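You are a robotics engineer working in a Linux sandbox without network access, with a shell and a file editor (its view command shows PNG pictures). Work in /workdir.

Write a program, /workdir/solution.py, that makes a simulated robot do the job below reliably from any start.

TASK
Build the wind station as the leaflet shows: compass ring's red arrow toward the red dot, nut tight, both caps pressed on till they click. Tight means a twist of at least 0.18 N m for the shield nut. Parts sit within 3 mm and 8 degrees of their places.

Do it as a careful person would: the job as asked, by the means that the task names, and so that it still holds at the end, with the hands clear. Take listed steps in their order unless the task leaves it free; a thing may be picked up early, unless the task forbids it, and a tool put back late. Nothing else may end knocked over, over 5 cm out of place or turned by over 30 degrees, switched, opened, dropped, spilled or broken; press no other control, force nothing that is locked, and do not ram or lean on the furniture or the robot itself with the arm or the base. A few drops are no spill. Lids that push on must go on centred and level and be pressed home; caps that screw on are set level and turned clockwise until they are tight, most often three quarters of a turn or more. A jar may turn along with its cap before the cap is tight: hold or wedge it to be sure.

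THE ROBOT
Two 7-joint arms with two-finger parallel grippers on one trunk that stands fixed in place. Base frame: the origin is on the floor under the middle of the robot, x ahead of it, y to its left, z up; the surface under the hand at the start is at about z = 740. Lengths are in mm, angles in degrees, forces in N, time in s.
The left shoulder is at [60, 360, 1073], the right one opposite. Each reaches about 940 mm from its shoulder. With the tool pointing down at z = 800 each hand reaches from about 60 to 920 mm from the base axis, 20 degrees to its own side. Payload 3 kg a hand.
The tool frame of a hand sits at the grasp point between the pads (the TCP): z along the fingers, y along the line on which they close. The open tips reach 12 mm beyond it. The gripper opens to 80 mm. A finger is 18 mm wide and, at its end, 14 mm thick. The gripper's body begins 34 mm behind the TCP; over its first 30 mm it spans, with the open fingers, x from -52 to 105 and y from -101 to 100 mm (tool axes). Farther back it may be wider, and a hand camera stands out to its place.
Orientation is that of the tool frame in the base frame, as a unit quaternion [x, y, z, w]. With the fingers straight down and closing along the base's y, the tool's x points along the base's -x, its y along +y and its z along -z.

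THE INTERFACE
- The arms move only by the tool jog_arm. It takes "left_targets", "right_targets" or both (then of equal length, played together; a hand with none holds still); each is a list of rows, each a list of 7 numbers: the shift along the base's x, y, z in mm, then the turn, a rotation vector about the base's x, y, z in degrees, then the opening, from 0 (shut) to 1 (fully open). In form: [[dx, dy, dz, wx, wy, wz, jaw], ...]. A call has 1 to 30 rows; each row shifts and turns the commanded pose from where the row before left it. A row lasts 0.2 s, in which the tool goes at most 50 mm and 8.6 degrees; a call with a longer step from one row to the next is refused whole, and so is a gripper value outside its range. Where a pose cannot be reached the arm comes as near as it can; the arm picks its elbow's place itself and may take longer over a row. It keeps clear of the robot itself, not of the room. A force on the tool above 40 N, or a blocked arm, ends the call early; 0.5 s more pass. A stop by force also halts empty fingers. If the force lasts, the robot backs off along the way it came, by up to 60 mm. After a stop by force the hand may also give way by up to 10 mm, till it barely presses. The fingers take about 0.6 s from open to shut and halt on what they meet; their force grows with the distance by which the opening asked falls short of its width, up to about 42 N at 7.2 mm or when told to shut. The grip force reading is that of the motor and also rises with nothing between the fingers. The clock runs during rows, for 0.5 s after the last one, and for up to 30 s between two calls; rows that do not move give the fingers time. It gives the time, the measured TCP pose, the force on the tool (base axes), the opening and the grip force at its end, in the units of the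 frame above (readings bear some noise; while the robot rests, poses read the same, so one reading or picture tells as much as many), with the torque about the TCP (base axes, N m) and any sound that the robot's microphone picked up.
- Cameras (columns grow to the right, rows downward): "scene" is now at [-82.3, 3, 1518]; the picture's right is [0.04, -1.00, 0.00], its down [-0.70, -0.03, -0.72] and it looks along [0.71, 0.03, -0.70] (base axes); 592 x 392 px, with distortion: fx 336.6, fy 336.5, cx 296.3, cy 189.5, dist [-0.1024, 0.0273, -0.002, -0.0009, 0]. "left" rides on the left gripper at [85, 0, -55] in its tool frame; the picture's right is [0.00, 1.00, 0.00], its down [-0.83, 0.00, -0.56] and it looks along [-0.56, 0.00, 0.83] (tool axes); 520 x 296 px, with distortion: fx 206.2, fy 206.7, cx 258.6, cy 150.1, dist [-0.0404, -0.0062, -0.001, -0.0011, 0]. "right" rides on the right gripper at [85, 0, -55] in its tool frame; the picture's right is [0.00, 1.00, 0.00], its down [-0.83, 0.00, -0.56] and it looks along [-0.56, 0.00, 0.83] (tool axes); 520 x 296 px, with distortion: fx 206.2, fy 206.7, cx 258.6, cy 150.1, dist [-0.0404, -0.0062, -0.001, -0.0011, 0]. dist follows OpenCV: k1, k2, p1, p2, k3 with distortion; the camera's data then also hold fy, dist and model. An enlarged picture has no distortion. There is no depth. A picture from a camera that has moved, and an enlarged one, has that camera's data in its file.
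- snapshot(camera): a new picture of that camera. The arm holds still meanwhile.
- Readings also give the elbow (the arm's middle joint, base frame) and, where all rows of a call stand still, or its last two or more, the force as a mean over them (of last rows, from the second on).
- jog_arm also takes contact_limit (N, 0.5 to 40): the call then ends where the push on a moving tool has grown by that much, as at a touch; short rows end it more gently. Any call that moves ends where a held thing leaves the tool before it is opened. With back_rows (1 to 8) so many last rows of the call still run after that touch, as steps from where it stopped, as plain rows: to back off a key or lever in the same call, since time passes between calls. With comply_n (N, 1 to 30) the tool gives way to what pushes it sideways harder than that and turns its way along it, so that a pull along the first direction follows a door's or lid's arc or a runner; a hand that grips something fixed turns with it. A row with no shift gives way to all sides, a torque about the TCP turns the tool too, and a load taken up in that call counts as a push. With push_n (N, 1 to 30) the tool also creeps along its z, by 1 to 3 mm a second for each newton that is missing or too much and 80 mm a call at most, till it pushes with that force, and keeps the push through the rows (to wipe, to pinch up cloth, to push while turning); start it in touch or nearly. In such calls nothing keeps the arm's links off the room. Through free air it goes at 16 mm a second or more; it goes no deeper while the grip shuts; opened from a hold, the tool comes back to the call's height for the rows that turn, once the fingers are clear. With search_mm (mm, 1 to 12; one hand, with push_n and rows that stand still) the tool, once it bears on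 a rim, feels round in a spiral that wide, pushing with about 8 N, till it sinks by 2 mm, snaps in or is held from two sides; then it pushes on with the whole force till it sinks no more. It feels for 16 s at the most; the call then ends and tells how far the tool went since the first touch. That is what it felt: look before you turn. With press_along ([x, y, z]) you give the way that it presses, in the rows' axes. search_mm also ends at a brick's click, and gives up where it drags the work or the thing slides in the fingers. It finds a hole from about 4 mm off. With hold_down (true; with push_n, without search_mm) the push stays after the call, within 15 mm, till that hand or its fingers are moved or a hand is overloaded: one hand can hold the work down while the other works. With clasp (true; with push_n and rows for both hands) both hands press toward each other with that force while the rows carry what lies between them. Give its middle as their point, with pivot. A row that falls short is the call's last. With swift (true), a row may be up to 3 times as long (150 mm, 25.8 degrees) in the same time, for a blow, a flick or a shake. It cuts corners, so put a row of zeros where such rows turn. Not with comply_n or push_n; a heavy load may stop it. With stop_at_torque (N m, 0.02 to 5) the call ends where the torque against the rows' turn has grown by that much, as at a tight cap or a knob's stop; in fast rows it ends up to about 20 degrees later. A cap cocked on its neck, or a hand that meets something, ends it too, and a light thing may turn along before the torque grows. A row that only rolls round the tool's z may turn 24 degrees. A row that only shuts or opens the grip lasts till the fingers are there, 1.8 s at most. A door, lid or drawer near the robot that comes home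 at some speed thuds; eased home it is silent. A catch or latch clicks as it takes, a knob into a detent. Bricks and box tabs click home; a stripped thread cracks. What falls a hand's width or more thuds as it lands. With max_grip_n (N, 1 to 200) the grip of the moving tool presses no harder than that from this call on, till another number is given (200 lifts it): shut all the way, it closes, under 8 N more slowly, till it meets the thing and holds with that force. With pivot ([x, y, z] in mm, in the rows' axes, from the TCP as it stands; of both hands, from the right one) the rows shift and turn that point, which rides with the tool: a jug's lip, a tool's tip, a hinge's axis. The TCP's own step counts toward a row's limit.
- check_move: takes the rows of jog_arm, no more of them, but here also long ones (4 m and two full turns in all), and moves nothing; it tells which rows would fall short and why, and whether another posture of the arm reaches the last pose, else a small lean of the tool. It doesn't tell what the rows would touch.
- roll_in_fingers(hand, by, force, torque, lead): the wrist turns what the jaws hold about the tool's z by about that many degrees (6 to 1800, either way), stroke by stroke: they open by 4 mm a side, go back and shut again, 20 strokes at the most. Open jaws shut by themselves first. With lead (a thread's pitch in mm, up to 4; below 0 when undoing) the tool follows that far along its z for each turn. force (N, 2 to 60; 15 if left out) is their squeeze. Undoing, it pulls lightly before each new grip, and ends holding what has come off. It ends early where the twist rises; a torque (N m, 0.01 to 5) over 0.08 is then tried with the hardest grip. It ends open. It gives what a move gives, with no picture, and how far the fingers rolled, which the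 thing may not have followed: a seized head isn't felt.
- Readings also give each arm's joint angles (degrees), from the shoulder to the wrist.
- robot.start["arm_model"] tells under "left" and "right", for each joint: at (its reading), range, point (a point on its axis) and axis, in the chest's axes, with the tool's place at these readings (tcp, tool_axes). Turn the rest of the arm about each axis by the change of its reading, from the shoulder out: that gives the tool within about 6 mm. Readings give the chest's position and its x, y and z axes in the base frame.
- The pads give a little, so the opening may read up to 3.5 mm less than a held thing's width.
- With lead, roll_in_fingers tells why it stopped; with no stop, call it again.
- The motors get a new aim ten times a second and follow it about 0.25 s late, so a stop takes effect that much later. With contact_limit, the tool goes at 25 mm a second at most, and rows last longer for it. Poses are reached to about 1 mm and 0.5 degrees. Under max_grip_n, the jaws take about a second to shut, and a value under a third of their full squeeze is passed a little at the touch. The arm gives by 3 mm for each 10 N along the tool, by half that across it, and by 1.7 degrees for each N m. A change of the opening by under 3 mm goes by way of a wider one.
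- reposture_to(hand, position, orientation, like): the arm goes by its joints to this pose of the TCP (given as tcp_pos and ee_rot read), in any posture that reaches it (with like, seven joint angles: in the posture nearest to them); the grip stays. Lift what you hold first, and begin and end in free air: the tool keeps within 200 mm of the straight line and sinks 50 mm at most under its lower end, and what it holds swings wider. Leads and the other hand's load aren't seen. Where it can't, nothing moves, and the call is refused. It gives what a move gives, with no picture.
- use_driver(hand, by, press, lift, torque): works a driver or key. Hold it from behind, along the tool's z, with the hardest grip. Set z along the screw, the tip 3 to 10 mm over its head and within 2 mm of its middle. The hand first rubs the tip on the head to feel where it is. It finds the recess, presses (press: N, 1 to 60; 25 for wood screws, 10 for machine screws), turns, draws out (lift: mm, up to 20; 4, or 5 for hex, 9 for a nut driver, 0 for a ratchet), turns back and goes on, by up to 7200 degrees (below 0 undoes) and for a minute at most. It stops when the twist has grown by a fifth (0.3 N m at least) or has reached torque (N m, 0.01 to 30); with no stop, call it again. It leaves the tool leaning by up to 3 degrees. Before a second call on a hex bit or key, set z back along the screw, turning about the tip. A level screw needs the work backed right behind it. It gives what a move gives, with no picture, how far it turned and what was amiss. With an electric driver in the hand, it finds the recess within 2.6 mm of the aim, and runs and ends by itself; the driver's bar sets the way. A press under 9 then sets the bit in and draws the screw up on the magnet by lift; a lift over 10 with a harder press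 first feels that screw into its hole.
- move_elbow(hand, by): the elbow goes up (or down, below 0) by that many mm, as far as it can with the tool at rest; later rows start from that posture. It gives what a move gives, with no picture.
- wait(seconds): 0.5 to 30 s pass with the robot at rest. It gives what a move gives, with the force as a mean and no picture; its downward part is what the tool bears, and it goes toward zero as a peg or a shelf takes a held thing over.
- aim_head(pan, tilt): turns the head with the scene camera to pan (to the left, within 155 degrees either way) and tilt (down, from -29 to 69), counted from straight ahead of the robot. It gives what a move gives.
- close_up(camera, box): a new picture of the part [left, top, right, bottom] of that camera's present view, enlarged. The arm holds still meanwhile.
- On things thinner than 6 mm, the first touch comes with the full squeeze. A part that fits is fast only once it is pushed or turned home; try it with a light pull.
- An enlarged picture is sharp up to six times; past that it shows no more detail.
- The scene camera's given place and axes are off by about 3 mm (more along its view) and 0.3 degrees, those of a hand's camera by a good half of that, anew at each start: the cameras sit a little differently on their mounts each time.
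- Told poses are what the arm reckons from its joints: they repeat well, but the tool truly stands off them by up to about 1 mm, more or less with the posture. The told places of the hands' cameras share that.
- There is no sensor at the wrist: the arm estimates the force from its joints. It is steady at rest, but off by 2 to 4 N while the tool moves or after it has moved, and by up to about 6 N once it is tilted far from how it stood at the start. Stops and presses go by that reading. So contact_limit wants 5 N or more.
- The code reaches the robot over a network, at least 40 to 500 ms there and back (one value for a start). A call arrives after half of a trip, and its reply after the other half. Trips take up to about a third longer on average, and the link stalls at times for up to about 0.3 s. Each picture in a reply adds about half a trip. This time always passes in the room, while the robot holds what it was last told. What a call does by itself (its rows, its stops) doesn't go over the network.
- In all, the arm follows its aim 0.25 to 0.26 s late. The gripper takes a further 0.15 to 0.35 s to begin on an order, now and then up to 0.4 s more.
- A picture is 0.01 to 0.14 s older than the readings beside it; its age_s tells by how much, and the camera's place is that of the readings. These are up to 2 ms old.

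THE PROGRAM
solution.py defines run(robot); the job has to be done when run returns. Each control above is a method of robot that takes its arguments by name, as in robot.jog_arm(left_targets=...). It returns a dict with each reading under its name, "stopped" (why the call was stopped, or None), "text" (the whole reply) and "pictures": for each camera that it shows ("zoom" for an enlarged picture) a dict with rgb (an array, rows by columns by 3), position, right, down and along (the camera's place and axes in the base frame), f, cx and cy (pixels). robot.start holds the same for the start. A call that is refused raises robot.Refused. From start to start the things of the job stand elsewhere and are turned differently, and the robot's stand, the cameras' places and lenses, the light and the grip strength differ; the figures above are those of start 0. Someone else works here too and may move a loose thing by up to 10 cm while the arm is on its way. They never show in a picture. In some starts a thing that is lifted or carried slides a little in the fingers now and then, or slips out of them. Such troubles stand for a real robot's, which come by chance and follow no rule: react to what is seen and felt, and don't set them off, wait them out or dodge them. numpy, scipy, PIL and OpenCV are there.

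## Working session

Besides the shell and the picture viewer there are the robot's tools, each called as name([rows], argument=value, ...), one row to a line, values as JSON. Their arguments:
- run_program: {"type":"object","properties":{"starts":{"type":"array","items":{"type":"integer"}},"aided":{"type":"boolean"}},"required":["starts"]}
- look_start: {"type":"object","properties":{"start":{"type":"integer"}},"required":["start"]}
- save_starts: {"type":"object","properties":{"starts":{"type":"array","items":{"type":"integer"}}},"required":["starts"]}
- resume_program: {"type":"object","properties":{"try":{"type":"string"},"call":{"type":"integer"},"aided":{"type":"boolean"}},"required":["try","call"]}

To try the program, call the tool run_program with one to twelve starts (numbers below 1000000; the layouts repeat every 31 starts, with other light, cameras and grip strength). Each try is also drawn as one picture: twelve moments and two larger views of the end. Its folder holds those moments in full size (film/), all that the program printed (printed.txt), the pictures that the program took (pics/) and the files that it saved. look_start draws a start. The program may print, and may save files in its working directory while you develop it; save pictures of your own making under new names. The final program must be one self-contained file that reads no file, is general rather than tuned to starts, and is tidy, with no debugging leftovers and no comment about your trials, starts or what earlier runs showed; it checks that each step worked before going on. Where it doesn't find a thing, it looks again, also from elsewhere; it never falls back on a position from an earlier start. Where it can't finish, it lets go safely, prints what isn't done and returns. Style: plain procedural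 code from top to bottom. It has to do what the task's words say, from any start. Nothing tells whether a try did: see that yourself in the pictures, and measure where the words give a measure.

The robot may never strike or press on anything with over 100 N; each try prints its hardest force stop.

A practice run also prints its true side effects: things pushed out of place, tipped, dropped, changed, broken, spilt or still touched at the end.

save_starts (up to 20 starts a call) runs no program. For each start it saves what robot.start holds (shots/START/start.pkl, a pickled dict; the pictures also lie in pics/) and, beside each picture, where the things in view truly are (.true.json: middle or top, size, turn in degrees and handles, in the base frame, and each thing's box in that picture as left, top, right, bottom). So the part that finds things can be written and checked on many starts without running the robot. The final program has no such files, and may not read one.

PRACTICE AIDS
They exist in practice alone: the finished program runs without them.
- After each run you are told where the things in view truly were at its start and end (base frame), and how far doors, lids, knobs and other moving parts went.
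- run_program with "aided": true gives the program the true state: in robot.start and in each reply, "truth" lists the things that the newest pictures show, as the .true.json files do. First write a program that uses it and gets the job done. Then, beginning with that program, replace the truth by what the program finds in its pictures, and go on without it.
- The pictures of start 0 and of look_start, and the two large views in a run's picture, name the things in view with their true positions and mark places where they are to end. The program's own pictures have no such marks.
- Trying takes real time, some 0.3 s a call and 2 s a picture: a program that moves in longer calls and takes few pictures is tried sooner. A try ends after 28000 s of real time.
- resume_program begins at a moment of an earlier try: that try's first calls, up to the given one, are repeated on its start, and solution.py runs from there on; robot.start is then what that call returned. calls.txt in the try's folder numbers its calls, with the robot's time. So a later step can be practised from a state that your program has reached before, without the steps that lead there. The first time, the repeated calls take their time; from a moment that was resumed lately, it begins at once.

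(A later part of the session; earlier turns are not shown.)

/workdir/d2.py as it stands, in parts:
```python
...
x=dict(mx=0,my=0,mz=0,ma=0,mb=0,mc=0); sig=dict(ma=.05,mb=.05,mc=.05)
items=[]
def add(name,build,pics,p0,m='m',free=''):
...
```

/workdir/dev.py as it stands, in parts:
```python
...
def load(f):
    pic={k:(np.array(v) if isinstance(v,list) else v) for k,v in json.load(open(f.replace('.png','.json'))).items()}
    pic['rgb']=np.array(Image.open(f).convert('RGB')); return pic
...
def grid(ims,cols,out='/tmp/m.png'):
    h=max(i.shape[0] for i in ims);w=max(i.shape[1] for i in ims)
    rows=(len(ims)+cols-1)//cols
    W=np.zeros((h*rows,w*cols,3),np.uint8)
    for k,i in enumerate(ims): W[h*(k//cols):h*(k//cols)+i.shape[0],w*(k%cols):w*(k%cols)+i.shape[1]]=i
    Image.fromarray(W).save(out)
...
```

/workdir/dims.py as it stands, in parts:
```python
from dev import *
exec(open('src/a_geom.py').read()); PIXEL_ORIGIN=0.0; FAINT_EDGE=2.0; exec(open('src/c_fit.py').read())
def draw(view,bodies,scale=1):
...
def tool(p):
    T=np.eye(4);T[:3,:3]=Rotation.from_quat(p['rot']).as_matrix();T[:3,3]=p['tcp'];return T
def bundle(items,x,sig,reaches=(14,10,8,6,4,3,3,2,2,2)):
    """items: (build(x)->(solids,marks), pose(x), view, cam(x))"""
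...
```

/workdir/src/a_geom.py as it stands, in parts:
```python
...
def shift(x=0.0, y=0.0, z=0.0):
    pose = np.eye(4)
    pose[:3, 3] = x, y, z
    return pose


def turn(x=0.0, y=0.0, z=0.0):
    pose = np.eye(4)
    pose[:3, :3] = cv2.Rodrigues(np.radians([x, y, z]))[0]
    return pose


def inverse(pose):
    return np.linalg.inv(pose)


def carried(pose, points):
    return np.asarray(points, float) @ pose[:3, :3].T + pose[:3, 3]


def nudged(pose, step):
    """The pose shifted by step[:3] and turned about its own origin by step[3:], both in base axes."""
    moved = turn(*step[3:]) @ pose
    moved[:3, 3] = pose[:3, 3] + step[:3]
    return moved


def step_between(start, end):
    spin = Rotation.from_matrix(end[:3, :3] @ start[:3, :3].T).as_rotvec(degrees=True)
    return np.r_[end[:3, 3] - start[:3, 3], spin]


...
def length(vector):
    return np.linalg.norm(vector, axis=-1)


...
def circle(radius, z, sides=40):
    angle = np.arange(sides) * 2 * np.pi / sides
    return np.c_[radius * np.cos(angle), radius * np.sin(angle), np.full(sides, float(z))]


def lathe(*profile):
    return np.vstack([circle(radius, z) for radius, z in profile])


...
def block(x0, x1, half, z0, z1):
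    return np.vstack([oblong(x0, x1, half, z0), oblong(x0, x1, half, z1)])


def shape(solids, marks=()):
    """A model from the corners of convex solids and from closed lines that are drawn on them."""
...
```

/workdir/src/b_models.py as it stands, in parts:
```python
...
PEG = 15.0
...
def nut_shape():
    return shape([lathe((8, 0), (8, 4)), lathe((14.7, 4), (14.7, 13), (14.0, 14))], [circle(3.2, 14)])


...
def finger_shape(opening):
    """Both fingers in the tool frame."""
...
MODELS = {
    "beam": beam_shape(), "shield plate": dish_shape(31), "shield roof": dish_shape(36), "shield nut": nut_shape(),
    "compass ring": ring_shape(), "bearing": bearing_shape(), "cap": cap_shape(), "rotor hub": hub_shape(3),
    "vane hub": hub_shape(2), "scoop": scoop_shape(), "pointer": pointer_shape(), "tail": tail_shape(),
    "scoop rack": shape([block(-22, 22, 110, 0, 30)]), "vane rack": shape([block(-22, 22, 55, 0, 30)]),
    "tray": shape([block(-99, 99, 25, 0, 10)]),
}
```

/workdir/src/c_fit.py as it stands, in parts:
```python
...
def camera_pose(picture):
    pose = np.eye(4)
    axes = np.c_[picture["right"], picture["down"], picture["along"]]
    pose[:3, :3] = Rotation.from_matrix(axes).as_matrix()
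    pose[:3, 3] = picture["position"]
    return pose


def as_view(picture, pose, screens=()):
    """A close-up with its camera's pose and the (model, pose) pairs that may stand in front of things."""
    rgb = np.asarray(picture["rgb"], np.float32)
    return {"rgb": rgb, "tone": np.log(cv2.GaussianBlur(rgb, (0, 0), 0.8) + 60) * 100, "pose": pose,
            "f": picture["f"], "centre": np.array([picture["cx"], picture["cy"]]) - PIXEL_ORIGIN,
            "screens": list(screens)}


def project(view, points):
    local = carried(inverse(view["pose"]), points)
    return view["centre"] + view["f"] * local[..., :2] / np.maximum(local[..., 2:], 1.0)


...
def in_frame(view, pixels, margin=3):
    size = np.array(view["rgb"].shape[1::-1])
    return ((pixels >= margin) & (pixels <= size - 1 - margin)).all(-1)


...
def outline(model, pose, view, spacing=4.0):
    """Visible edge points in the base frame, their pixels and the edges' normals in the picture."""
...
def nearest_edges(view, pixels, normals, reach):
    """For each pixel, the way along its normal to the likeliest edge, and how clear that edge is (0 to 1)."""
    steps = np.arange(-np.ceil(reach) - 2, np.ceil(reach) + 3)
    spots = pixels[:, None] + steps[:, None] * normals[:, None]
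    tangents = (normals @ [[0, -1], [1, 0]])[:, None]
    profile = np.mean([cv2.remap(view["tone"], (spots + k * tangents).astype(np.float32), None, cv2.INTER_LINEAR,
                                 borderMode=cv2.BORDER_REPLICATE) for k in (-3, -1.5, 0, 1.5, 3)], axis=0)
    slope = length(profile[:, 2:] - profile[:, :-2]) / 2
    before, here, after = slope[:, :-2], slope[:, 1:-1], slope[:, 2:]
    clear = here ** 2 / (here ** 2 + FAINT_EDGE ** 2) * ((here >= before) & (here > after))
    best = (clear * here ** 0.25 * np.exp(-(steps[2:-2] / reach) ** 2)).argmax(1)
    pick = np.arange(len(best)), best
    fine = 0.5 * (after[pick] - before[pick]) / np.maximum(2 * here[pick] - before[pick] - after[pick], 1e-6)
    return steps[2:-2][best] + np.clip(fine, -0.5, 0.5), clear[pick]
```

run_program(starts=[1,3,5,7,10,35], aided=true)

```text
start 1: the program ran to its end; ended at 8 s after 7 calls; force stops 0; side effects: none; picture: runs/008_start1/film.png
truly, at the start (base frame, mm): spindle bearing middle [596.0, 71.0, 753.0], turned -85.0 degrees; spindle bearing middle [600.0, 21.0, 753.0], turned -85.0 degrees; rotor hub middle [613.0, 167.0, 752.0], turned -85.0 degrees; wind scoop middle [665.0, 311.0, 775.0], turned 83.0 degrees; wind scoop middle [740.0, 302.0, 775.0], turned 83.0 degrees; wind scoop middle [814.0, 292.0, 775.0], turned 83.0 degrees; compass ring middle [629.0, -180.0, 745.0], turned -53.0 degrees; vane hub middle [772.0, -390.0, 752.0], turned -59.0 degrees; vane tail middle [928.0, -333.0, 785.0], turned -59.0 degrees; vane pointer middle [870.0, -354.0, 768.0], turned -59.0 degrees; shield plate middle [731.0, 72.0, 751.0], turned -84.0 degrees; shield plate middle [731.0, -25.0, 751.0], turned -81.0 degrees; shield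 plate middle [736.0, -115.0, 751.0], turned -90.0 degrees; shield roof middle [690.0, -293.0, 751.0], turned -91.0 degrees; spindle cap middle [604.0, -28.0, 758.0], turned -85.0 degrees; spindle cap middle [609.0, -78.0, 758.0], turned -85.0 degrees
truly, at the end (base frame, mm): spindle bearing middle [596.0, 71.0, 753.0], turned -85.0 degrees; spindle bearing middle [600.0, 21.0, 753.0], turned -85.0 degrees; rotor hub middle [613.0, 167.0, 752.0], turned -85.0 degrees; wind scoop middle [665.0, 311.0, 775.0], turned 83.0 degrees; wind scoop middle [740.0, 302.0, 775.0], turned 83.0 degrees; wind scoop middle [814.0, 292.0, 775.0], turned 83.0 degrees; compass ring middle [629.0, -180.0, 745.0], turned -53.0 degrees; vane hub middle [772.0, -390.0, 752.0], turned -59.0 degrees; vane tail middle [928.0, -333.0, 785.0], turned -59.0 degrees; vane pointer middle [870.0, -354.0, 768.0], turned -59.0 degrees; shield plate middle [731.0, 72.0, 751.0], turned -84.0 degrees; shield plate middle [731.0, -25.0, 751.0], turned -81.0 degrees; shield plate middle [736.0, -115.0, 751.0], turned -90.0 degrees; shield roof middle [690.0, -293.0, 751.0], turned -91.0 degrees; spindle cap middle [604.0, -28.0, 758.0], turned -85.0 degrees; spindle cap middle [609.0, -78.0, 758.0], turned -85.0 degrees
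[480 500 980] | 3.4 [479.6, 500.2, 980.0] F [0.4, 0.1, 0.9] [-0.03, 0.12, -0.1] w 80.0 0.1 q [7, -12, -26, 145, -7, 45, -103] None
[ 480 -500  980] | 6.8 [479.0, -499.6, 979.8] F [1.4, -0.4, 1.9] [0.06, 0.47, 0.09] w 80.0 0.0 q [-1, -11, -18, 146, -5, 45, -105] None

start 3: the program ran to its end; ended at 8 s after 7 calls; force stops 0; side effects: none; picture: runs/008_start3/film.png
truly, at the start (base frame, mm): spindle bearing middle [638.0, 56.0, 753.0], turned -92.0 degrees; spindle bearing middle [637.0, 6.0, 753.0], turned -92.0 degrees; rotor hub middle [640.0, 133.0, 752.0], turned -101.0 degrees; wind scoop middle [760.0, 320.0, 775.0], turned 93.0 degrees; wind scoop middle [835.0, 324.0, 775.0], turned 93.0 degrees; wind scoop middle [910.0, 328.0, 775.0], turned 93.0 degrees; compass ring middle [616.0, -183.0, 745.0], turned -54.0 degrees; vane hub middle [645.0, -332.0, 752.0], turned -74.0 degrees; vane tail middle [900.0, -297.0, 785.0], turned -101.0 degrees; vane pointer middle [843.0, -274.0, 768.0], turned -101.0 degrees; shield plate middle [725.0, 48.0, 751.0], turned -89.0 degrees; shield plate middle [722.0, -41.0, 751.0], turned -89.0 degrees; shield plate middle [735.0, -193.0, 751.0], turned -86.0 degrees; shield roof middle [730.0, -299.0, 751.0], turned -89.0 degrees; spindle cap middle [635.0, -44.0, 758.0], turned -92.0 degrees; spindle cap middle [633.0, -94.0, 758.0], turned -92.0 degrees
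truly, at the end (base frame, mm): spindle bearing middle [638.0, 56.0, 753.0], turned -92.0 degrees; spindle bearing middle [637.0, 6.0, 753.0], turned -92.0 degrees; rotor hub middle [640.0, 133.0, 752.0], turned -101.0 degrees; wind scoop middle [760.0, 320.0, 775.0], turned 93.0 degrees; wind scoop middle [835.0, 324.0, 775.0], turned 93.0 degrees; wind scoop middle [910.0, 328.0, 775.0], turned 93.0 degrees; compass ring middle [616.0, -183.0, 745.0], turned -54.0 degrees; vane hub middle [645.0, -332.0, 752.0], turned -74.0 degrees; vane tail middle [900.0, -297.0, 785.0], turned -101.0 degrees; vane pointer middle [843.0, -274.0, 768.0], turned -101.0 degrees; shield plate middle [725.0, 48.0, 751.0], turned -89.0 degrees; shield plate middle [722.0, -41.0, 751.0], turned -89.0 degrees; shield plate middle [735.0, -193.0, 751.0], turned -86.0 degrees; shield roof middle [730.0, -299.0, 751.0], turned -89.0 degrees; spindle cap middle [635.0, -44.0, 758.0], turned -92.0 degrees; spindle cap middle [633.0, -94.0, 758.0], turned -92.0 degrees
[480 500 980] | 3.4 [479.7, 500.1, 979.9] F [-0.5, 0.9, 2.1] [-0.24, -0.26, 0.0] w 79.9 0.0 q [7, -12, -25, 145, -7, 45, -103] None
[ 480 -500  980] | 6.9 [479.7, -499.3, 979.9] F [0.9, -0.2, 0.3] [-0.03, -0.02, 0.06] w 79.9 0.0 q [-2, -11, -16, 145, -4, 45, -105] None

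start 5: the program ran to its end; ended at 12 s after 7 calls; force stops 0; side effects: none; picture: runs/008_start5/film.png
truly, at the start (base frame, mm): spindle bearing middle [602.0, 63.0, 753.0], turned -87.0 degrees; spindle bearing middle [605.0, 13.0, 753.0], turned -87.0 degrees; rotor hub middle [634.0, 148.0, 752.0], turned -108.0 degrees; wind scoop middle [755.0, 371.0, 775.0], turned 61.0 degrees; wind scoop middle [820.0, 334.0, 775.0], turned 61.0 degrees; wind scoop middle [886.0, 298.0, 775.0], turned 61.0 degrees; compass ring middle [634.0, -175.0, 745.0], turned -58.0 degrees; vane hub middle [647.0, -318.0, 752.0], turned -73.0 degrees; vane tail middle [923.0, -357.0, 785.0], turned -53.0 degrees; vane pointer middle [868.0, -383.0, 768.0], turned -53.0 degrees; shield plate middle [725.0, 113.0, 751.0], turned -85.0 degrees; shield plate middle [716.0, -13.0, 751.0], turned -109.0 degrees; shield plate middle [727.0, -158.0, 751.0], turned -89.0 degrees; shield roof middle [759.0, -272.0, 751.0], turned -65.0 degrees; spindle cap middle [607.0, -37.0, 758.0], turned -87.0 degrees; spindle cap middle [609.0, -87.0, 758.0], turned -87.0 degrees
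truly, at the end (base frame, mm): spindle bearing middle [602.0, 63.0, 753.0], turned -87.0 degrees; spindle bearing middle [605.0, 13.0, 753.0], turned -87.0 degrees; rotor hub middle [634.0, 148.0, 752.0], turned -108.0 degrees; wind scoop middle [755.0, 371.0, 775.0], turned 61.0 degrees; wind scoop middle [820.0, 334.0, 775.0], turned 61.0 degrees; wind scoop middle [886.0, 298.0, 775.0], turned 61.0 degrees; compass ring middle [634.0, -175.0, 745.0], turned -58.0 degrees; vane hub middle [647.0, -318.0, 752.0], turned -73.0 degrees; vane tail middle [923.0, -357.0, 785.0], turned -53.0 degrees; vane pointer middle [868.0, -383.0, 768.0], turned -53.0 degrees; shield plate middle [725.0, 113.0, 751.0], turned -85.0 degrees; shield plate middle [716.0, -13.0, 751.0], turned -109.0 degrees; shield plate middle [727.0, -158.0, 751.0], turned -89.0 degrees; shield roof middle [759.0, -272.0, 751.0], turned -65.0 degrees; spindle cap middle [607.0, -37.0, 758.0], turned -87.0 degrees; spindle cap middle [609.0, -87.0, 758.0], turned -87.0 degrees
[480 500 980] | 3.6 [480.1, 500.9, 979.9] F [0.6, -0.7, 0.3] [0.21, -0.04, 0.06] w 80.1 0.1 q [4, -11, -23, 145, -6, 45, -104] None
[ 480 -500  980] | 7.4 [480.3, -499.4, 979.4] F [0.5, -0.5, 0.6] [0.02, 0.23, 0.0] w 80.1 0.2 q [2, -11, -20, 145, -5, 45, -104] None

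start 7: the program ran to its end; ended at 10 s after 7 calls; force stops 0; side effects: none; picture: runs/008_start7/film.png
truly, at the start (base frame, mm): spindle bearing middle [645.0, 46.0, 753.0], turned -96.0 degrees; spindle bearing middle [640.0, -4.0, 753.0], turned -96.0 degrees; rotor hub middle [666.0, 172.0, 752.0], turned -94.0 degrees; wind scoop middle [793.0, 305.0, 775.0], turned 118.0 degrees; wind scoop middle [859.0, 340.0, 775.0], turned 118.0 degrees; wind scoop middle [926.0, 375.0, 775.0], turned 118.0 degrees; compass ring middle [628.0, -197.0, 745.0], turned -66.0 degrees; vane hub middle [622.0, -286.0, 752.0], turned -59.0 degrees; vane tail middle [895.0, -319.0, 785.0], turned -92.0 degrees; vane pointer middle [836.0, -305.0, 768.0], turned -92.0 degrees; shield plate middle [727.0, 91.0, 751.0], turned -96.0 degrees; shield plate middle [728.0, -20.0, 751.0], turned -93.0 degrees; shield plate middle [721.0, -163.0, 751.0], turned -94.0 degrees; shield roof middle [746.0, -285.0, 751.0], turned -90.0 degrees; spindle cap middle [635.0, -54.0, 758.0], turned -96.0 degrees; spindle cap middle [630.0, -103.0, 758.0], turned -96.0 degrees
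truly, at the end (base frame, mm): spindle bearing middle [645.0, 46.0, 753.0], turned -96.0 degrees; spindle bearing middle [640.0, -4.0, 753.0], turned -96.0 degrees; rotor hub middle [666.0, 172.0, 752.0], turned -94.0 degrees; wind scoop middle [793.0, 305.0, 775.0], turned 118.0 degrees; wind scoop middle [859.0, 340.0, 775.0], turned 118.0 degrees; wind scoop middle [926.0, 375.0, 775.0], turned 118.0 degrees; compass ring middle [628.0, -197.0, 745.0], turned -66.0 degrees; vane hub middle [622.0, -286.0, 752.0], turned -59.0 degrees; vane tail middle [895.0, -319.0, 785.0], turned -92.0 degrees; vane pointer middle [836.0, -305.0, 768.0], turned -92.0 degrees; shield plate middle [727.0, 91.0, 751.0], turned -96.0 degrees; shield plate middle [728.0, -20.0, 751.0], turned -93.0 degrees; shield plate middle [721.0, -163.0, 751.0], turned -94.0 degrees; shield roof middle [746.0, -285.0, 751.0], turned -90.0 degrees; spindle cap middle [635.0, -54.0, 758.0], turned -96.0 degrees; spindle cap middle [630.0, -103.0, 758.0], turned -96.0 degrees
[480 500 980] | 3.5 [480.3, 500.5, 979.4] F [1.4, 1.3, -0.7] [0.02, -0.05, -0.12] w 80.0 0.0 q [-2, -11, -17, 145, -4, 45, -106] None
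[ 480 -500  980] | 7.2 [479.9, -499.3, 979.5] F [0.0, 1.7, -0.6] [-0.14, -0.13, 0.02] w 80.0 0.1 q [-2, -11, -16, 145, -4, 45, -105] None

start 10: the program ran to its end; ended at 8 s after 7 calls; force stops 0; side effects: none; picture: runs/008_start10/film.png
truly, at the start (base frame, mm): spindle bearing middle [646.0, 78.0, 753.0], turned -100.0 degrees; spindle bearing middle [636.0, 29.0, 753.0], turned -100.0 degrees; rotor hub middle [738.0, 189.0, 752.0], turned -98.0 degrees; wind scoop middle [714.0, 324.0, 775.0], turned 100.0 degrees; wind scoop middle [788.0, 337.0, 775.0], turned 100.0 degrees; wind scoop middle [862.0, 349.0, 775.0], turned 100.0 degrees; compass ring middle [614.0, -169.0, 745.0], turned -43.0 degrees; vane hub middle [653.0, -311.0, 752.0], turned -73.0 degrees; vane tail middle [883.0, -327.0, 785.0], turned -89.0 degrees; vane pointer middle [822.0, -316.0, 768.0], turned -90.0 degrees; shield plate middle [726.0, 108.0, 751.0], turned -89.0 degrees; shield plate middle [722.0, -46.0, 751.0], turned -87.0 degrees; shield plate middle [717.0, -174.0, 751.0], turned -88.0 degrees; shield roof middle [736.0, -284.0, 751.0], turned -78.0 degrees; spindle cap middle [627.0, -20.0, 758.0], turned -100.0 degrees; spindle cap middle [618.0, -69.0, 758.0], turned -100.0 degrees
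truly, at the end (base frame, mm): spindle bearing middle [646.0, 78.0, 753.0], turned -100.0 degrees; spindle bearing middle [636.0, 29.0, 753.0], turned -100.0 degrees; rotor hub middle [738.0, 189.0, 752.0], turned -98.0 degrees; wind scoop middle [714.0, 324.0, 775.0], turned 100.0 degrees; wind scoop middle [788.0, 337.0, 775.0], turned 100.0 degrees; wind scoop middle [862.0, 349.0, 775.0], turned 100.0 degrees; compass ring middle [614.0, -169.0, 745.0], turned -43.0 degrees; vane hub middle [653.0, -311.0, 752.0], turned -73.0 degrees; vane tail middle [883.0, -327.0, 785.0], turned -89.0 degrees; vane pointer middle [822.0, -316.0, 768.0], turned -90.0 degrees; shield plate middle [726.0, 108.0, 751.0], turned -89.0 degrees; shield plate middle [722.0, -46.0, 751.0], turned -87.0 degrees; shield plate middle [717.0, -174.0, 751.0], turned -88.0 degrees; shield roof middle [736.0, -284.0, 751.0], turned -78.0 degrees; spindle cap middle [627.0, -20.0, 758.0], turned -100.0 degrees; spindle cap middle [618.0, -69.0, 758.0], turned -100.0 degrees
[480 500 980] | 3.4 [479.2, 499.9, 980.1] F [0.2, -3.0, 1.8] [0.36, 0.14, -0.08] w 80.0 0.1 q [3, -11, -22, 145, -6, 45, -104] None
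[ 480 -500  980] | 6.8 [479.9, -500.9, 979.7] F [1.1, -0.9, -0.6] [0.03, 0.09, 0.01] w 80.0 0.0 q [8, -12, -27, 145, -7, 45, -103] None

start 35: the program ran to its end; ended at 7 s after 7 calls; force stops 0; side effects: none; picture: runs/008_start35/film.png
truly, at the start (base frame, mm): spindle bearing middle [628.0, 37.0, 753.0], turned -94.0 degrees; spindle bearing middle [625.0, -13.0, 753.0], turned -94.0 degrees; rotor hub middle [728.0, 159.0, 752.0], turned -104.0 degrees; wind scoop middle [721.0, 298.0, 775.0], turned 80.0 degrees; wind scoop middle [795.0, 285.0, 775.0], turned 80.0 degrees; wind scoop middle [869.0, 271.0, 775.0], turned 80.0 degrees; compass ring middle [643.0, -198.0, 745.0], turned -52.0 degrees; vane hub middle [578.0, -220.0, 752.0], turned -88.0 degrees; vane tail middle [924.0, -387.0, 785.0], turned -79.0 degrees; vane pointer middle [862.0, -386.0, 768.0], turned -79.0 degrees; shield plate middle [710.0, 50.0, 751.0], turned -92.0 degrees; shield plate middle [734.0, -47.0, 751.0], turned -91.0 degrees; shield plate middle [725.0, -125.0, 751.0], turned -90.0 degrees; shield roof middle [732.0, -300.0, 751.0], turned -68.0 degrees; spindle cap middle [622.0, -63.0, 758.0], turned -94.0 degrees; spindle cap middle [619.0, -113.0, 758.0], turned -94.0 degrees
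truly, at the end (base frame, mm): spindle bearing middle [628.0, 37.0, 753.0], turned -94.0 degrees; spindle bearing middle [625.0, -13.0, 753.0], turned -94.0 degrees; rotor hub middle [728.0, 159.0, 752.0], turned -104.0 degrees; wind scoop middle [721.0, 298.0, 775.0], turned 80.0 degrees; wind scoop middle [795.0, 285.0, 775.0], turned 80.0 degrees; wind scoop middle [869.0, 271.0, 775.0], turned 80.0 degrees; compass ring middle [643.0, -198.0, 745.0], turned -52.0 degrees; vane hub middle [578.0, -220.0, 752.0], turned -88.0 degrees; vane tail middle [924.0, -387.0, 785.0], turned -79.0 degrees; vane pointer middle [862.0, -386.0, 768.0], turned -79.0 degrees; shield plate middle [710.0, 50.0, 751.0], turned -92.0 degrees; shield plate middle [734.0, -47.0, 751.0], turned -91.0 degrees; shield plate middle [725.0, -125.0, 751.0], turned -90.0 degrees; shield roof middle [732.0, -300.0, 751.0], turned -68.0 degrees; spindle cap middle [622.0, -63.0, 758.0], turned -94.0 degrees; spindle cap middle [619.0, -113.0, 758.0], turned -94.0 degrees
[480 500 980] | 3.4 [480.3, 500.0, 979.3] F [-2.1, 0.3, 0.1] [-0.18, -0.3, 0.24] w 80.0 0.1 q [3, -11, -22, 145, -6, 46, -104] None
[ 480 -500  980] | 6.7 [480.3, -500.5, 979.6] F [0.7, 0.5, 0.5] [-0.02, 0.0, -0.2] w 80.0 0.0 q [-3, -11, -15, 145, -4, 45, -106] None
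```

```bash
cd /workdir; python3 -c "
from dev import *
ims=[]
for s in (1,5,35):
    L=pickle.load(open(f'runs/008_start{s}/log.pkl','rb'))
    ims+=[p['rgb'] for p in L[:3]]
L3=pickle.load(open(f'runs/008_start3/log.pkl','rb'))
ims+=[L[3]['rgb'],L3[3]['rgb'],L3[4]['rgb']]
grid(ims,3)
"
```

```text
(no output)
```

View /tmp/m.png

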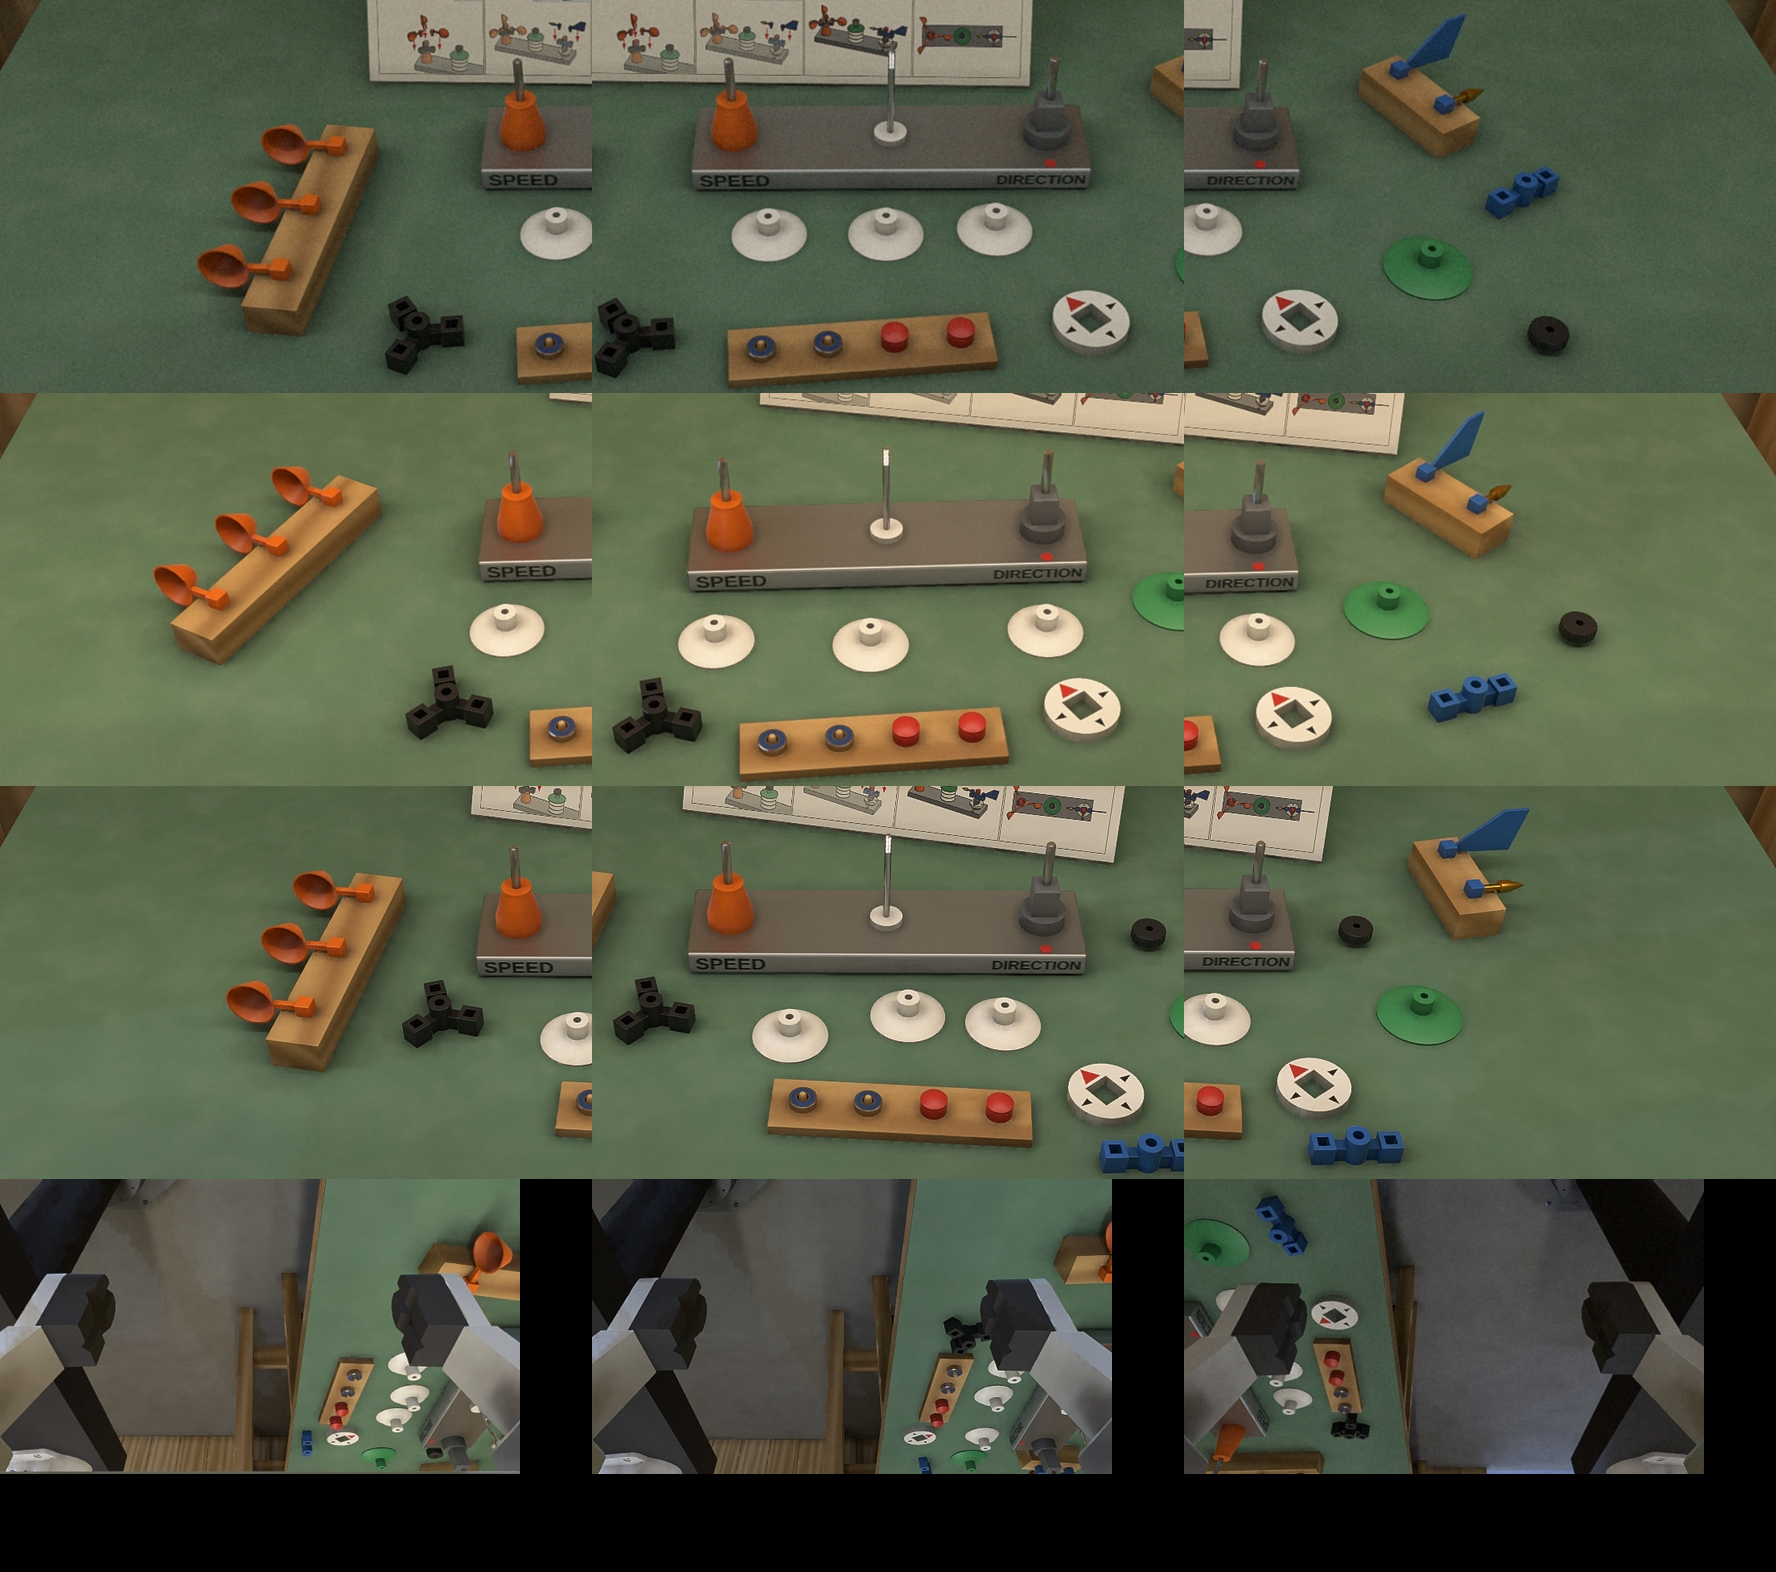

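```bash
cd /workdir; python3 - <<'EOF'
s=open('src/c_fit.py').read()
s=s.replace('''    return {"rgb": rgb, "tone": np.log(cv2.GaussianBlur(rgb, (0, 0), 0.8) + 60) * 100, "pose": pose,
            "f": picture["f"], "centre": np.array([picture["cx"], picture["cy"]]) - PIXEL_ORIGIN,
            "screens": list(screens)}
''','''    tone = np.log(cv2.GaussianBlur(rgb, (0, 0), 0.9) + 60) * 100
    grain = np.median(length(tone[2::3, ::3] - tone[:-2:3, ::3])) / 2
    return {"rgb": rgb, "tone": tone, "faint": 0.7 + 1.5 * grain, "pose": pose, "f": picture["f"],
            "centre": np.array([picture["cx"], picture["cy"]]), "screens": list(screens)}
''').replace('FAINT_EDGE','view["faint"]')
s+='''
def pixels_per_mm(view, point):
    return view["f"] / carried(inverse(view["pose"]), point)[2]


def refine(model, pose, views, spread, reach=1.5):
    """Draws the model's edges onto those of the views. Gives the pose and the share of edges that were found.

    spread tells how far the pose may be off: three shifts and three turns in base axes, 0 for what is known.
    """
    guess, free = pose, np.flatnonzero(spread)
    prior = 1 / np.asarray(spread, float)[free]
    support = 0.0
    for window in (reach, reach, 0.6 * reach, 0.35 * reach, 0.3, 0.25, 0.25):
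        rows, errors, found = [np.diag(prior)], [step_between(pose, guess)[free] * prior], [np.zeros(10)]
        for view in views:
            points, pixels, normals = outline(model, pose, view)
            if len(points) == 0:
                continue
            scale = pixels_per_mm(view, points.mean(0))
            span = max(window * scale, 2.0)
            way, clear = nearest_edges(view, pixels, normals, span)
            slopes = np.stack([((project(view, points + 0.01 * axis) - pixels) * normals).sum(1) / 0.01
                               for axis in np.eye(3)], 1)
            slopes = np.c_[slopes, np.radians(np.cross(points - pose[:3, 3], slopes))]
            weight = 0.5 * clear / (1 + (2 * way / span) ** 2)
            rows.append(slopes[:, free] * weight[:, None])
            errors.append(way * weight)
            found.append(clear * (np.abs(way) < max(1.0, 0.2 * scale)))
        step = np.zeros(6)
        step[free] = np.linalg.lstsq(np.vstack(rows), np.concatenate(errors), rcond=None)[0]
        pose, support = nudged(pose, step), np.concatenate(found).mean()
    return pose, support


def edge_maps(view, slack):
    """How clear an edge of each of eight directions lies within slack pixels of each pixel."""
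    if "edges" not in view:
        tone = cv2.GaussianBlur(view["tone"], (0, 0), 0.8)
        across, down = cv2.Sobel(tone, -1, 1, 0) / 8, cv2.Sobel(tone, -1, 0, 1) / 8
        xx, yy, xy = (across * across).sum(2), (down * down).sum(2), (across * down).sum(2)
        view["edges"] = [np.maximum((xx - yy) * np.cos(double) + 2 * xy * np.sin(double), 0).astype(np.float32)
                         / (xx + yy + 2 * view["faint"] ** 2) for double in np.arange(8) * np.pi / 4]
    size = 2 * int(round(slack)) + 1
    disc = cv2.getStructuringElement(cv2.MORPH_ELLIPSE, (size, size))
    return np.stack([cv2.GaussianBlur(cv2.dilate(layer, disc), (0, 0), max(slack / 2, 0.5))
                     for layer in view["edges"]])


def search(model, poses, view, span, spread, axes=(0, 1), tries=3):
    """The best fit among the poses, each shifted by up to span along two base axes."""
    scale = pixels_per_mm(view, poses[0][:3, 3])
    pitch = max(span / 12, 1.5 / scale)
    maps = edge_maps(view, 0.5 * pitch * scale)
    ticks = np.arange(-np.ceil(span / pitch), np.ceil(span / pitch) + 1) * pitch
    offsets = np.zeros((len(ticks) ** 2, 3))
    offsets[:, axes] = np.stack(np.meshgrid(ticks, ticks), -1).reshape(-1, 2)
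    ranked = []
    for pose in poses:
        points, _, normals = outline(model, pose, view, max(3.0, 1.3 * scale))
        pixels = project(view, points + offsets[:, None])
        inside = in_frame(view, pixels)
        column, row = np.where(inside[..., None], pixels.round(), 0).astype(int).transpose(2, 0, 1)
        direction = np.round(np.arctan2(normals[:, 1], normals[:, 0]) * 8 / np.pi).astype(int) % 8
        scores = (maps[direction, row, column] * inside).sum(1) / (len(points) + 10)
        for _ in range(2):
            best = scores.argmax()
            ranked.append((scores[best], shift(*offsets[best]) @ pose))
            scores[length(offsets - offsets[best]) < 2.5 * pitch] = 0
    ranked.sort(key=lambda entry: -entry[0])
    return max((refine(model, pose, [view], spread, max(1.2 * pitch, 1.0)) for _, pose in ranked[:tries]),
               key=lambda fit: fit[1])

'''
open('src/c_fit.py','w').write(s)
s=open('dims.py').read().replace("exec(open('src/c_fit.py').read())","exec(open('src/c_fit.py').read()); exec(open('src/b_models.py').read())")
open('dims.py','w').write(s)
s=open('src/b_models.py').read().replace("lathe((8, 0), (8, 4)), lathe((14.7, 4), (14.7, 13), (14.0, 14))], [circle(3.2, 14)]","lathe((8, 0), (8, 6)), lathe((14.7, 6), (14.7, 15), (14.0, 16))], [circle(3.2, 16)]").replace("block(-99, 99, 25","block(-100, 100, 25")
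open('src/b_models.py','w').write(s)
EOF
cat > d8.py <<'EOF'
from d4 import *
import time
x.update(nt=14.,nh=17,ni=3.2,nr=14.7,nk=6)
add('nut',lambda x:([lathe((1,0),(x['nt'],x['nh']))],[circle(x['ni'],x['nh'])]),L[0:4],(669.8,-387.9,740,0))
bundle(items,x,sig);bundle(items,x,sig)
print({k:round(float(v),2) for k,v in x.items() if k[0]!='j' and sig.get(k,1)},[v['q'] for _,_,v,_ in items]); items.clear()
x.update(nj=x['nh']-1)
add('nut',lambda x:([lathe((x['nr'],x['nk']),(x['nr'],x['nj'])),lathe((x['nt']-.5,x['nh']-.5),(x['nt'],x['nh']))],[circle(x['ni'],x['nh'])]),L[0:4],(x['nut_x'],x['nut_y'],740,0))
bundle(items,x,sig);bundle(items,x,sig)
print({k:round(float(v),2) for k,v in x.items() if k[0]!='j' and sig.get(k,1)},[v['q'] for _,_,v,_ in items])
N={'spindle bearing':('bearing',0,0,750),'spindle cap':('cap',0,0,750),'rotor hub':('rotor hub',-5,0,740),'wind scoop':('scoop',-31,8,770),'compass ring':('compass ring',0,0,740),'vane hub':('vane hub',0,0,740),'vane tail':('tail',-32,0,770),'vane pointer':('pointer',-21,0,770),'shield plate':('shield plate',0,0,740),'shield roof':('shield roof',0,0,740)}
C={}
for s in (1,3,5,7,10,35):
    LL=pickle.load(open(f'runs/008_start{s}/log.pkl','rb')); V=[as_view(p,camera_pose(p)) for p in LL[:3]]
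    o=''
    for t in LL[0]['truth']:
        k,dx,dy,z=N[t['name']]; c=t['centre']; v=V[int(np.argmin(abs(c[1]-np.array([290,-30,-350]))))]
        T=shift(c[0],c[1],z)@turn(z=t['yaw']+(90 if 'ring' in k[-5:] and k!='bearing' else 0))@shift(dx,dy)@turn(y=3 if z==770 else 0)
        T2,q=search(MODELS[k],[T],v,20,[9,9,0,0,0,5]); o+=' %s %.2f'%(k[-4:],q)
        def col(k,T2,v,pts=None):
            m=np.zeros(v['rgb'].shape[:2],np.uint8)
            for so in (MODELS[k]['solids'] if pts is None else [pts]):
                if so[:,2].min()==-PEG: continue
                cv2.fillConvexPoly(m,cv2.convexHull(project(v,carried(T2,so)).round().astype(np.int32)),1)
            m=cv2.erode(m,None); tab=np.median(v['rgb'].reshape(-1,3),0)
            g=np.log((cv2.GaussianBlur(v['rgb'],(0,0),1)[m>0]+8)/(tab+8)); C.setdefault(k,[]).append(np.c_[g[:,0]-g[:,1],g[:,2]-g[:,1],g.mean(1)])
        col(k,T2,v)
        if k=='scoop': col('wood',T2,v,block(-20,-10,10,-25,0))
        if k=='cap': col('wood2',T2,v,block(15,24,20,-1,0))
        if k=='bearing': col('seal',T2,v,block(7,8,3,6,7)); col('seal',T2,v,block(5.5,9.5,4,6,7))
    print(s,(T2-T)[:2,3].round(1),o,np.median(v['rgb'].reshape(-1,3),0),v['faint'])
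    for p in LL[3:]:
        v=as_view(p,inverse(tool(p))@camera_pose(p)); t0=time.time()
        T,q=search(finger_shape(p['w']),[np.eye(4)],v,5,[3,3,3,.1,.02,.1],axes=(1,2)); print('   ',step_between(np.eye(4),T).round(2),round(q,2),round(time.time()-t0,2))
for k,l in C.items():
    a=np.vstack(l); med=np.array([np.median(b,0) for b in l if len(b)]); print(k,np.percentile(a,[5,50,95],axis=0).T.round(2).tolist(),'med range',med.min(0).round(2),med.max(0).round(2))
EOF
python3 d8.py 2>&1 | sed 's/0000[0-9]*//g; s/9999[0-9]*//g'
```

```text
{'nt': 14.04, 'nh': 15.97, 'ni': 3.29, 'nr': 14.7, 'nk': 6.0, 'nut_x': 669.68, 'nut_y': -387.8} [np.float32(0.8852484), np.float32(0.8100095), np.float32(0.93534577), np.float32(0.90374255)]
{'nt': 14.04, 'nh': 15.97, 'ni': 3.29, 'nr': 14.83, 'nk': 6.3, 'nut_x': 669.68, 'nut_y': -387.81, 'nj': 15.01} [np.float32(0.6252509), np.float32(0.5824459), np.float32(0.64466655), np.float32(0.62337977)]
1 [-0.6 -3. ]  ring 0.55 ring 0.59  hub 0.83 coop 0.63 coop 0.66 coop 0.62 ring 0.89  hub 0.81 tail 0.71 nter 0.57 late 0.85 late 0.85 late 0.85 roof 0.67 cap 0.59 cap 0.63 [74. 89. 69.] 2.2395246
    [-0.15 -0.82 -0.3   0.02  0.   -0.01] 0.68 0.12
    [ 0.6  -0.61  0.26 -0.03 -0.    0.01] 0.65 0.13
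3 [-1.3 -1.3]  ring 0.56 ring 0.55  hub 0.84 coop 0.63 coop 0.62 coop 0.53 ring 0.85  hub 0.84 tail 0.66 nter 0.54 late 0.85 late 0.86 late 0.86 roof 0.69 cap 0.49 cap 0.60 [71. 88. 70.] 2.2285795
    [ 1.53 -0.73 -0.72 -0.02 -0.    0.02] 0.7 0.11
    [ 0.13  0.72 -0.29  0.01  0.   -0.01] 0.69 0.1
5 [-4.3 -0.1]  ring 0.57 ring 0.55  hub 0.87 coop 0.55 coop 0.55 coop 0.49 ring 0.85  hub 0.86 tail 0.73 nter 0.60 late 0.83 late 0.84 late 0.83 roof 0.69 cap 0.60 cap 0.62 [104. 116.  82.] 1.5763909
    [ 1.35  0.94  2.28  0.05  0.   -0.02] 0.7 0.11
    [-0.48 -1.11  0.55 -0.06 -0.    0.04] 0.64 0.11
7 [12.9 -3.8]  ring 0.52 ring 0.51  hub 0.86 coop 0.59 coop 0.55 coop 0.59 ring 0.88  hub 0.87 tail 0.63 nter 0.52 late 0.86 late 0.87 late 0.86 roof 0.73 cap 0.52 cap 0.45 [78. 97. 75.] 1.7890382
    [-1.32 -0.57 -0.39  0.09 -0.   -0.05] 0.58 0.12
    [ 0.61  0.5  -2.4   0.01  0.   -0.01] 0.7 0.12
10 [ 2.5 -3.2]  ring 0.55 ring 0.56  hub 0.79 coop 0.59 coop 0.55 coop 0.51 ring 0.87  hub 0.85 tail 0.58 nter 0.60 late 0.86 late 0.85 late 0.85 roof 0.84 cap 0.59 cap 0.47 [ 91. 109.  86.] 2.1504605
    [-1.42  0.    1.67  0.07  0.   -0.04] 0.64 0.1
    [ 1.24  0.36 -1.14 -0.03  0.    0.01] 0.66 0.09
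35 [1.8 0.5]  ring 0.61 ring 0.55  hub 0.85 coop 0.61 coop 0.65 coop 0.61 ring 0.89  hub 0.89 tail 0.69 nter 0.58 late 0.86 late 0.86 late 0.88 roof 0.72 cap 0.51 cap 0.61 [ 91. 104.  78.] 1.5964131
    [ 0.34  0.31  1.64 -0.01  0.   -0.  ] 0.31 0.1
    [ 0.28  0.67  1.53 -0.   -0.   -0.  ] 0.63 0.09
bearing [[-0.01, 0.25, 0.47], [-0.29, 0.21, 0.6], [-0.51, -0.28, 0.06]] med range [ 0.24  0.17 -0.29] [ 0.26  0.25 -0.27]
seal [[-0.05, 0.01, 0.21], [0.32, 0.57, 0.63], [-0.33, -0.29, -0.25]] med range [-0.06  0.55 -0.35] [ 0.04  0.63 -0.27]
rotor hub [[0.01, 0.16, 0.28], [0.01, 0.12, 0.2], [-1.77, -1.12, -0.7]] med range [ 0.15  0.11 -1.14] [ 0.18  0.13 -1.08]
scoop [[0.71, 0.91, 1.09], [-0.96, -0.56, -0.11], [-1.15, -0.44, 0.03]] med range [ 0.88 -0.68 -0.54] [ 0.94 -0.48 -0.36]
wood [[0.42, 0.45, 0.5], [-0.29, -0.22, -0.18], [-0.49, 0.1, 0.28]] med range [ 0.43 -0.26 -0.31] [ 0.5  -0.21  0.22]
compass ring [[0.05, 0.2, 0.32], [0.04, 0.15, 0.17], [-0.3, 0.69, 0.78]] med range [0.18 0.14 0.68] [0.25 0.17 0.71]
vane hub [[-0.53, -0.35, -0.22], [0.49, 0.66, 0.8], [-1.1, -0.58, -0.04]] med range [-0.37  0.66 -0.64] [-0.33  0.67 -0.52]
tail [[-0.46, -0.39, -0.07], [0.52, 0.64, 0.69], [-0.52, -0.43, -0.09]] med range [-0.41  0.63 -0.44] [-0.35  0.67 -0.41]
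pointer [[-0.31, 0.26, 0.57], [-1.11, -0.0, 0.69], [-0.79, -0.36, 0.17]] med range [ 0.12 -0.5  -0.43] [ 0.33  0.45 -0.19]
shield plate [[0.18, 0.2, 0.23], [0.12, 0.15, 0.18], [0.37, 0.71, 0.81]] med range [0.19 0.14 0.7 ] [0.24 0.17 0.73]
shield roof [[-0.56, -0.42, -0.28], [-0.28, -0.23, -0.14], [-0.58, -0.09, 0.08]] med range [-0.43 -0.24 -0.1 ] [-0.42 -0.22 -0.07]
cap [[0.71, 1.16, 1.33], [-0.24, -0.02, 0.14], [-0.87, -0.22, 0.13]] med range [ 1.14 -0.05 -0.24] [ 1.19  0.02 -0.19]
wood2 [[0.41, 0.44, 0.47], [-0.24, -0.21, -0.18], [0.06, 0.17, 0.26]] med range [ 0.42 -0.22  0.15] [ 0.45 -0.2   0.2 ]
```

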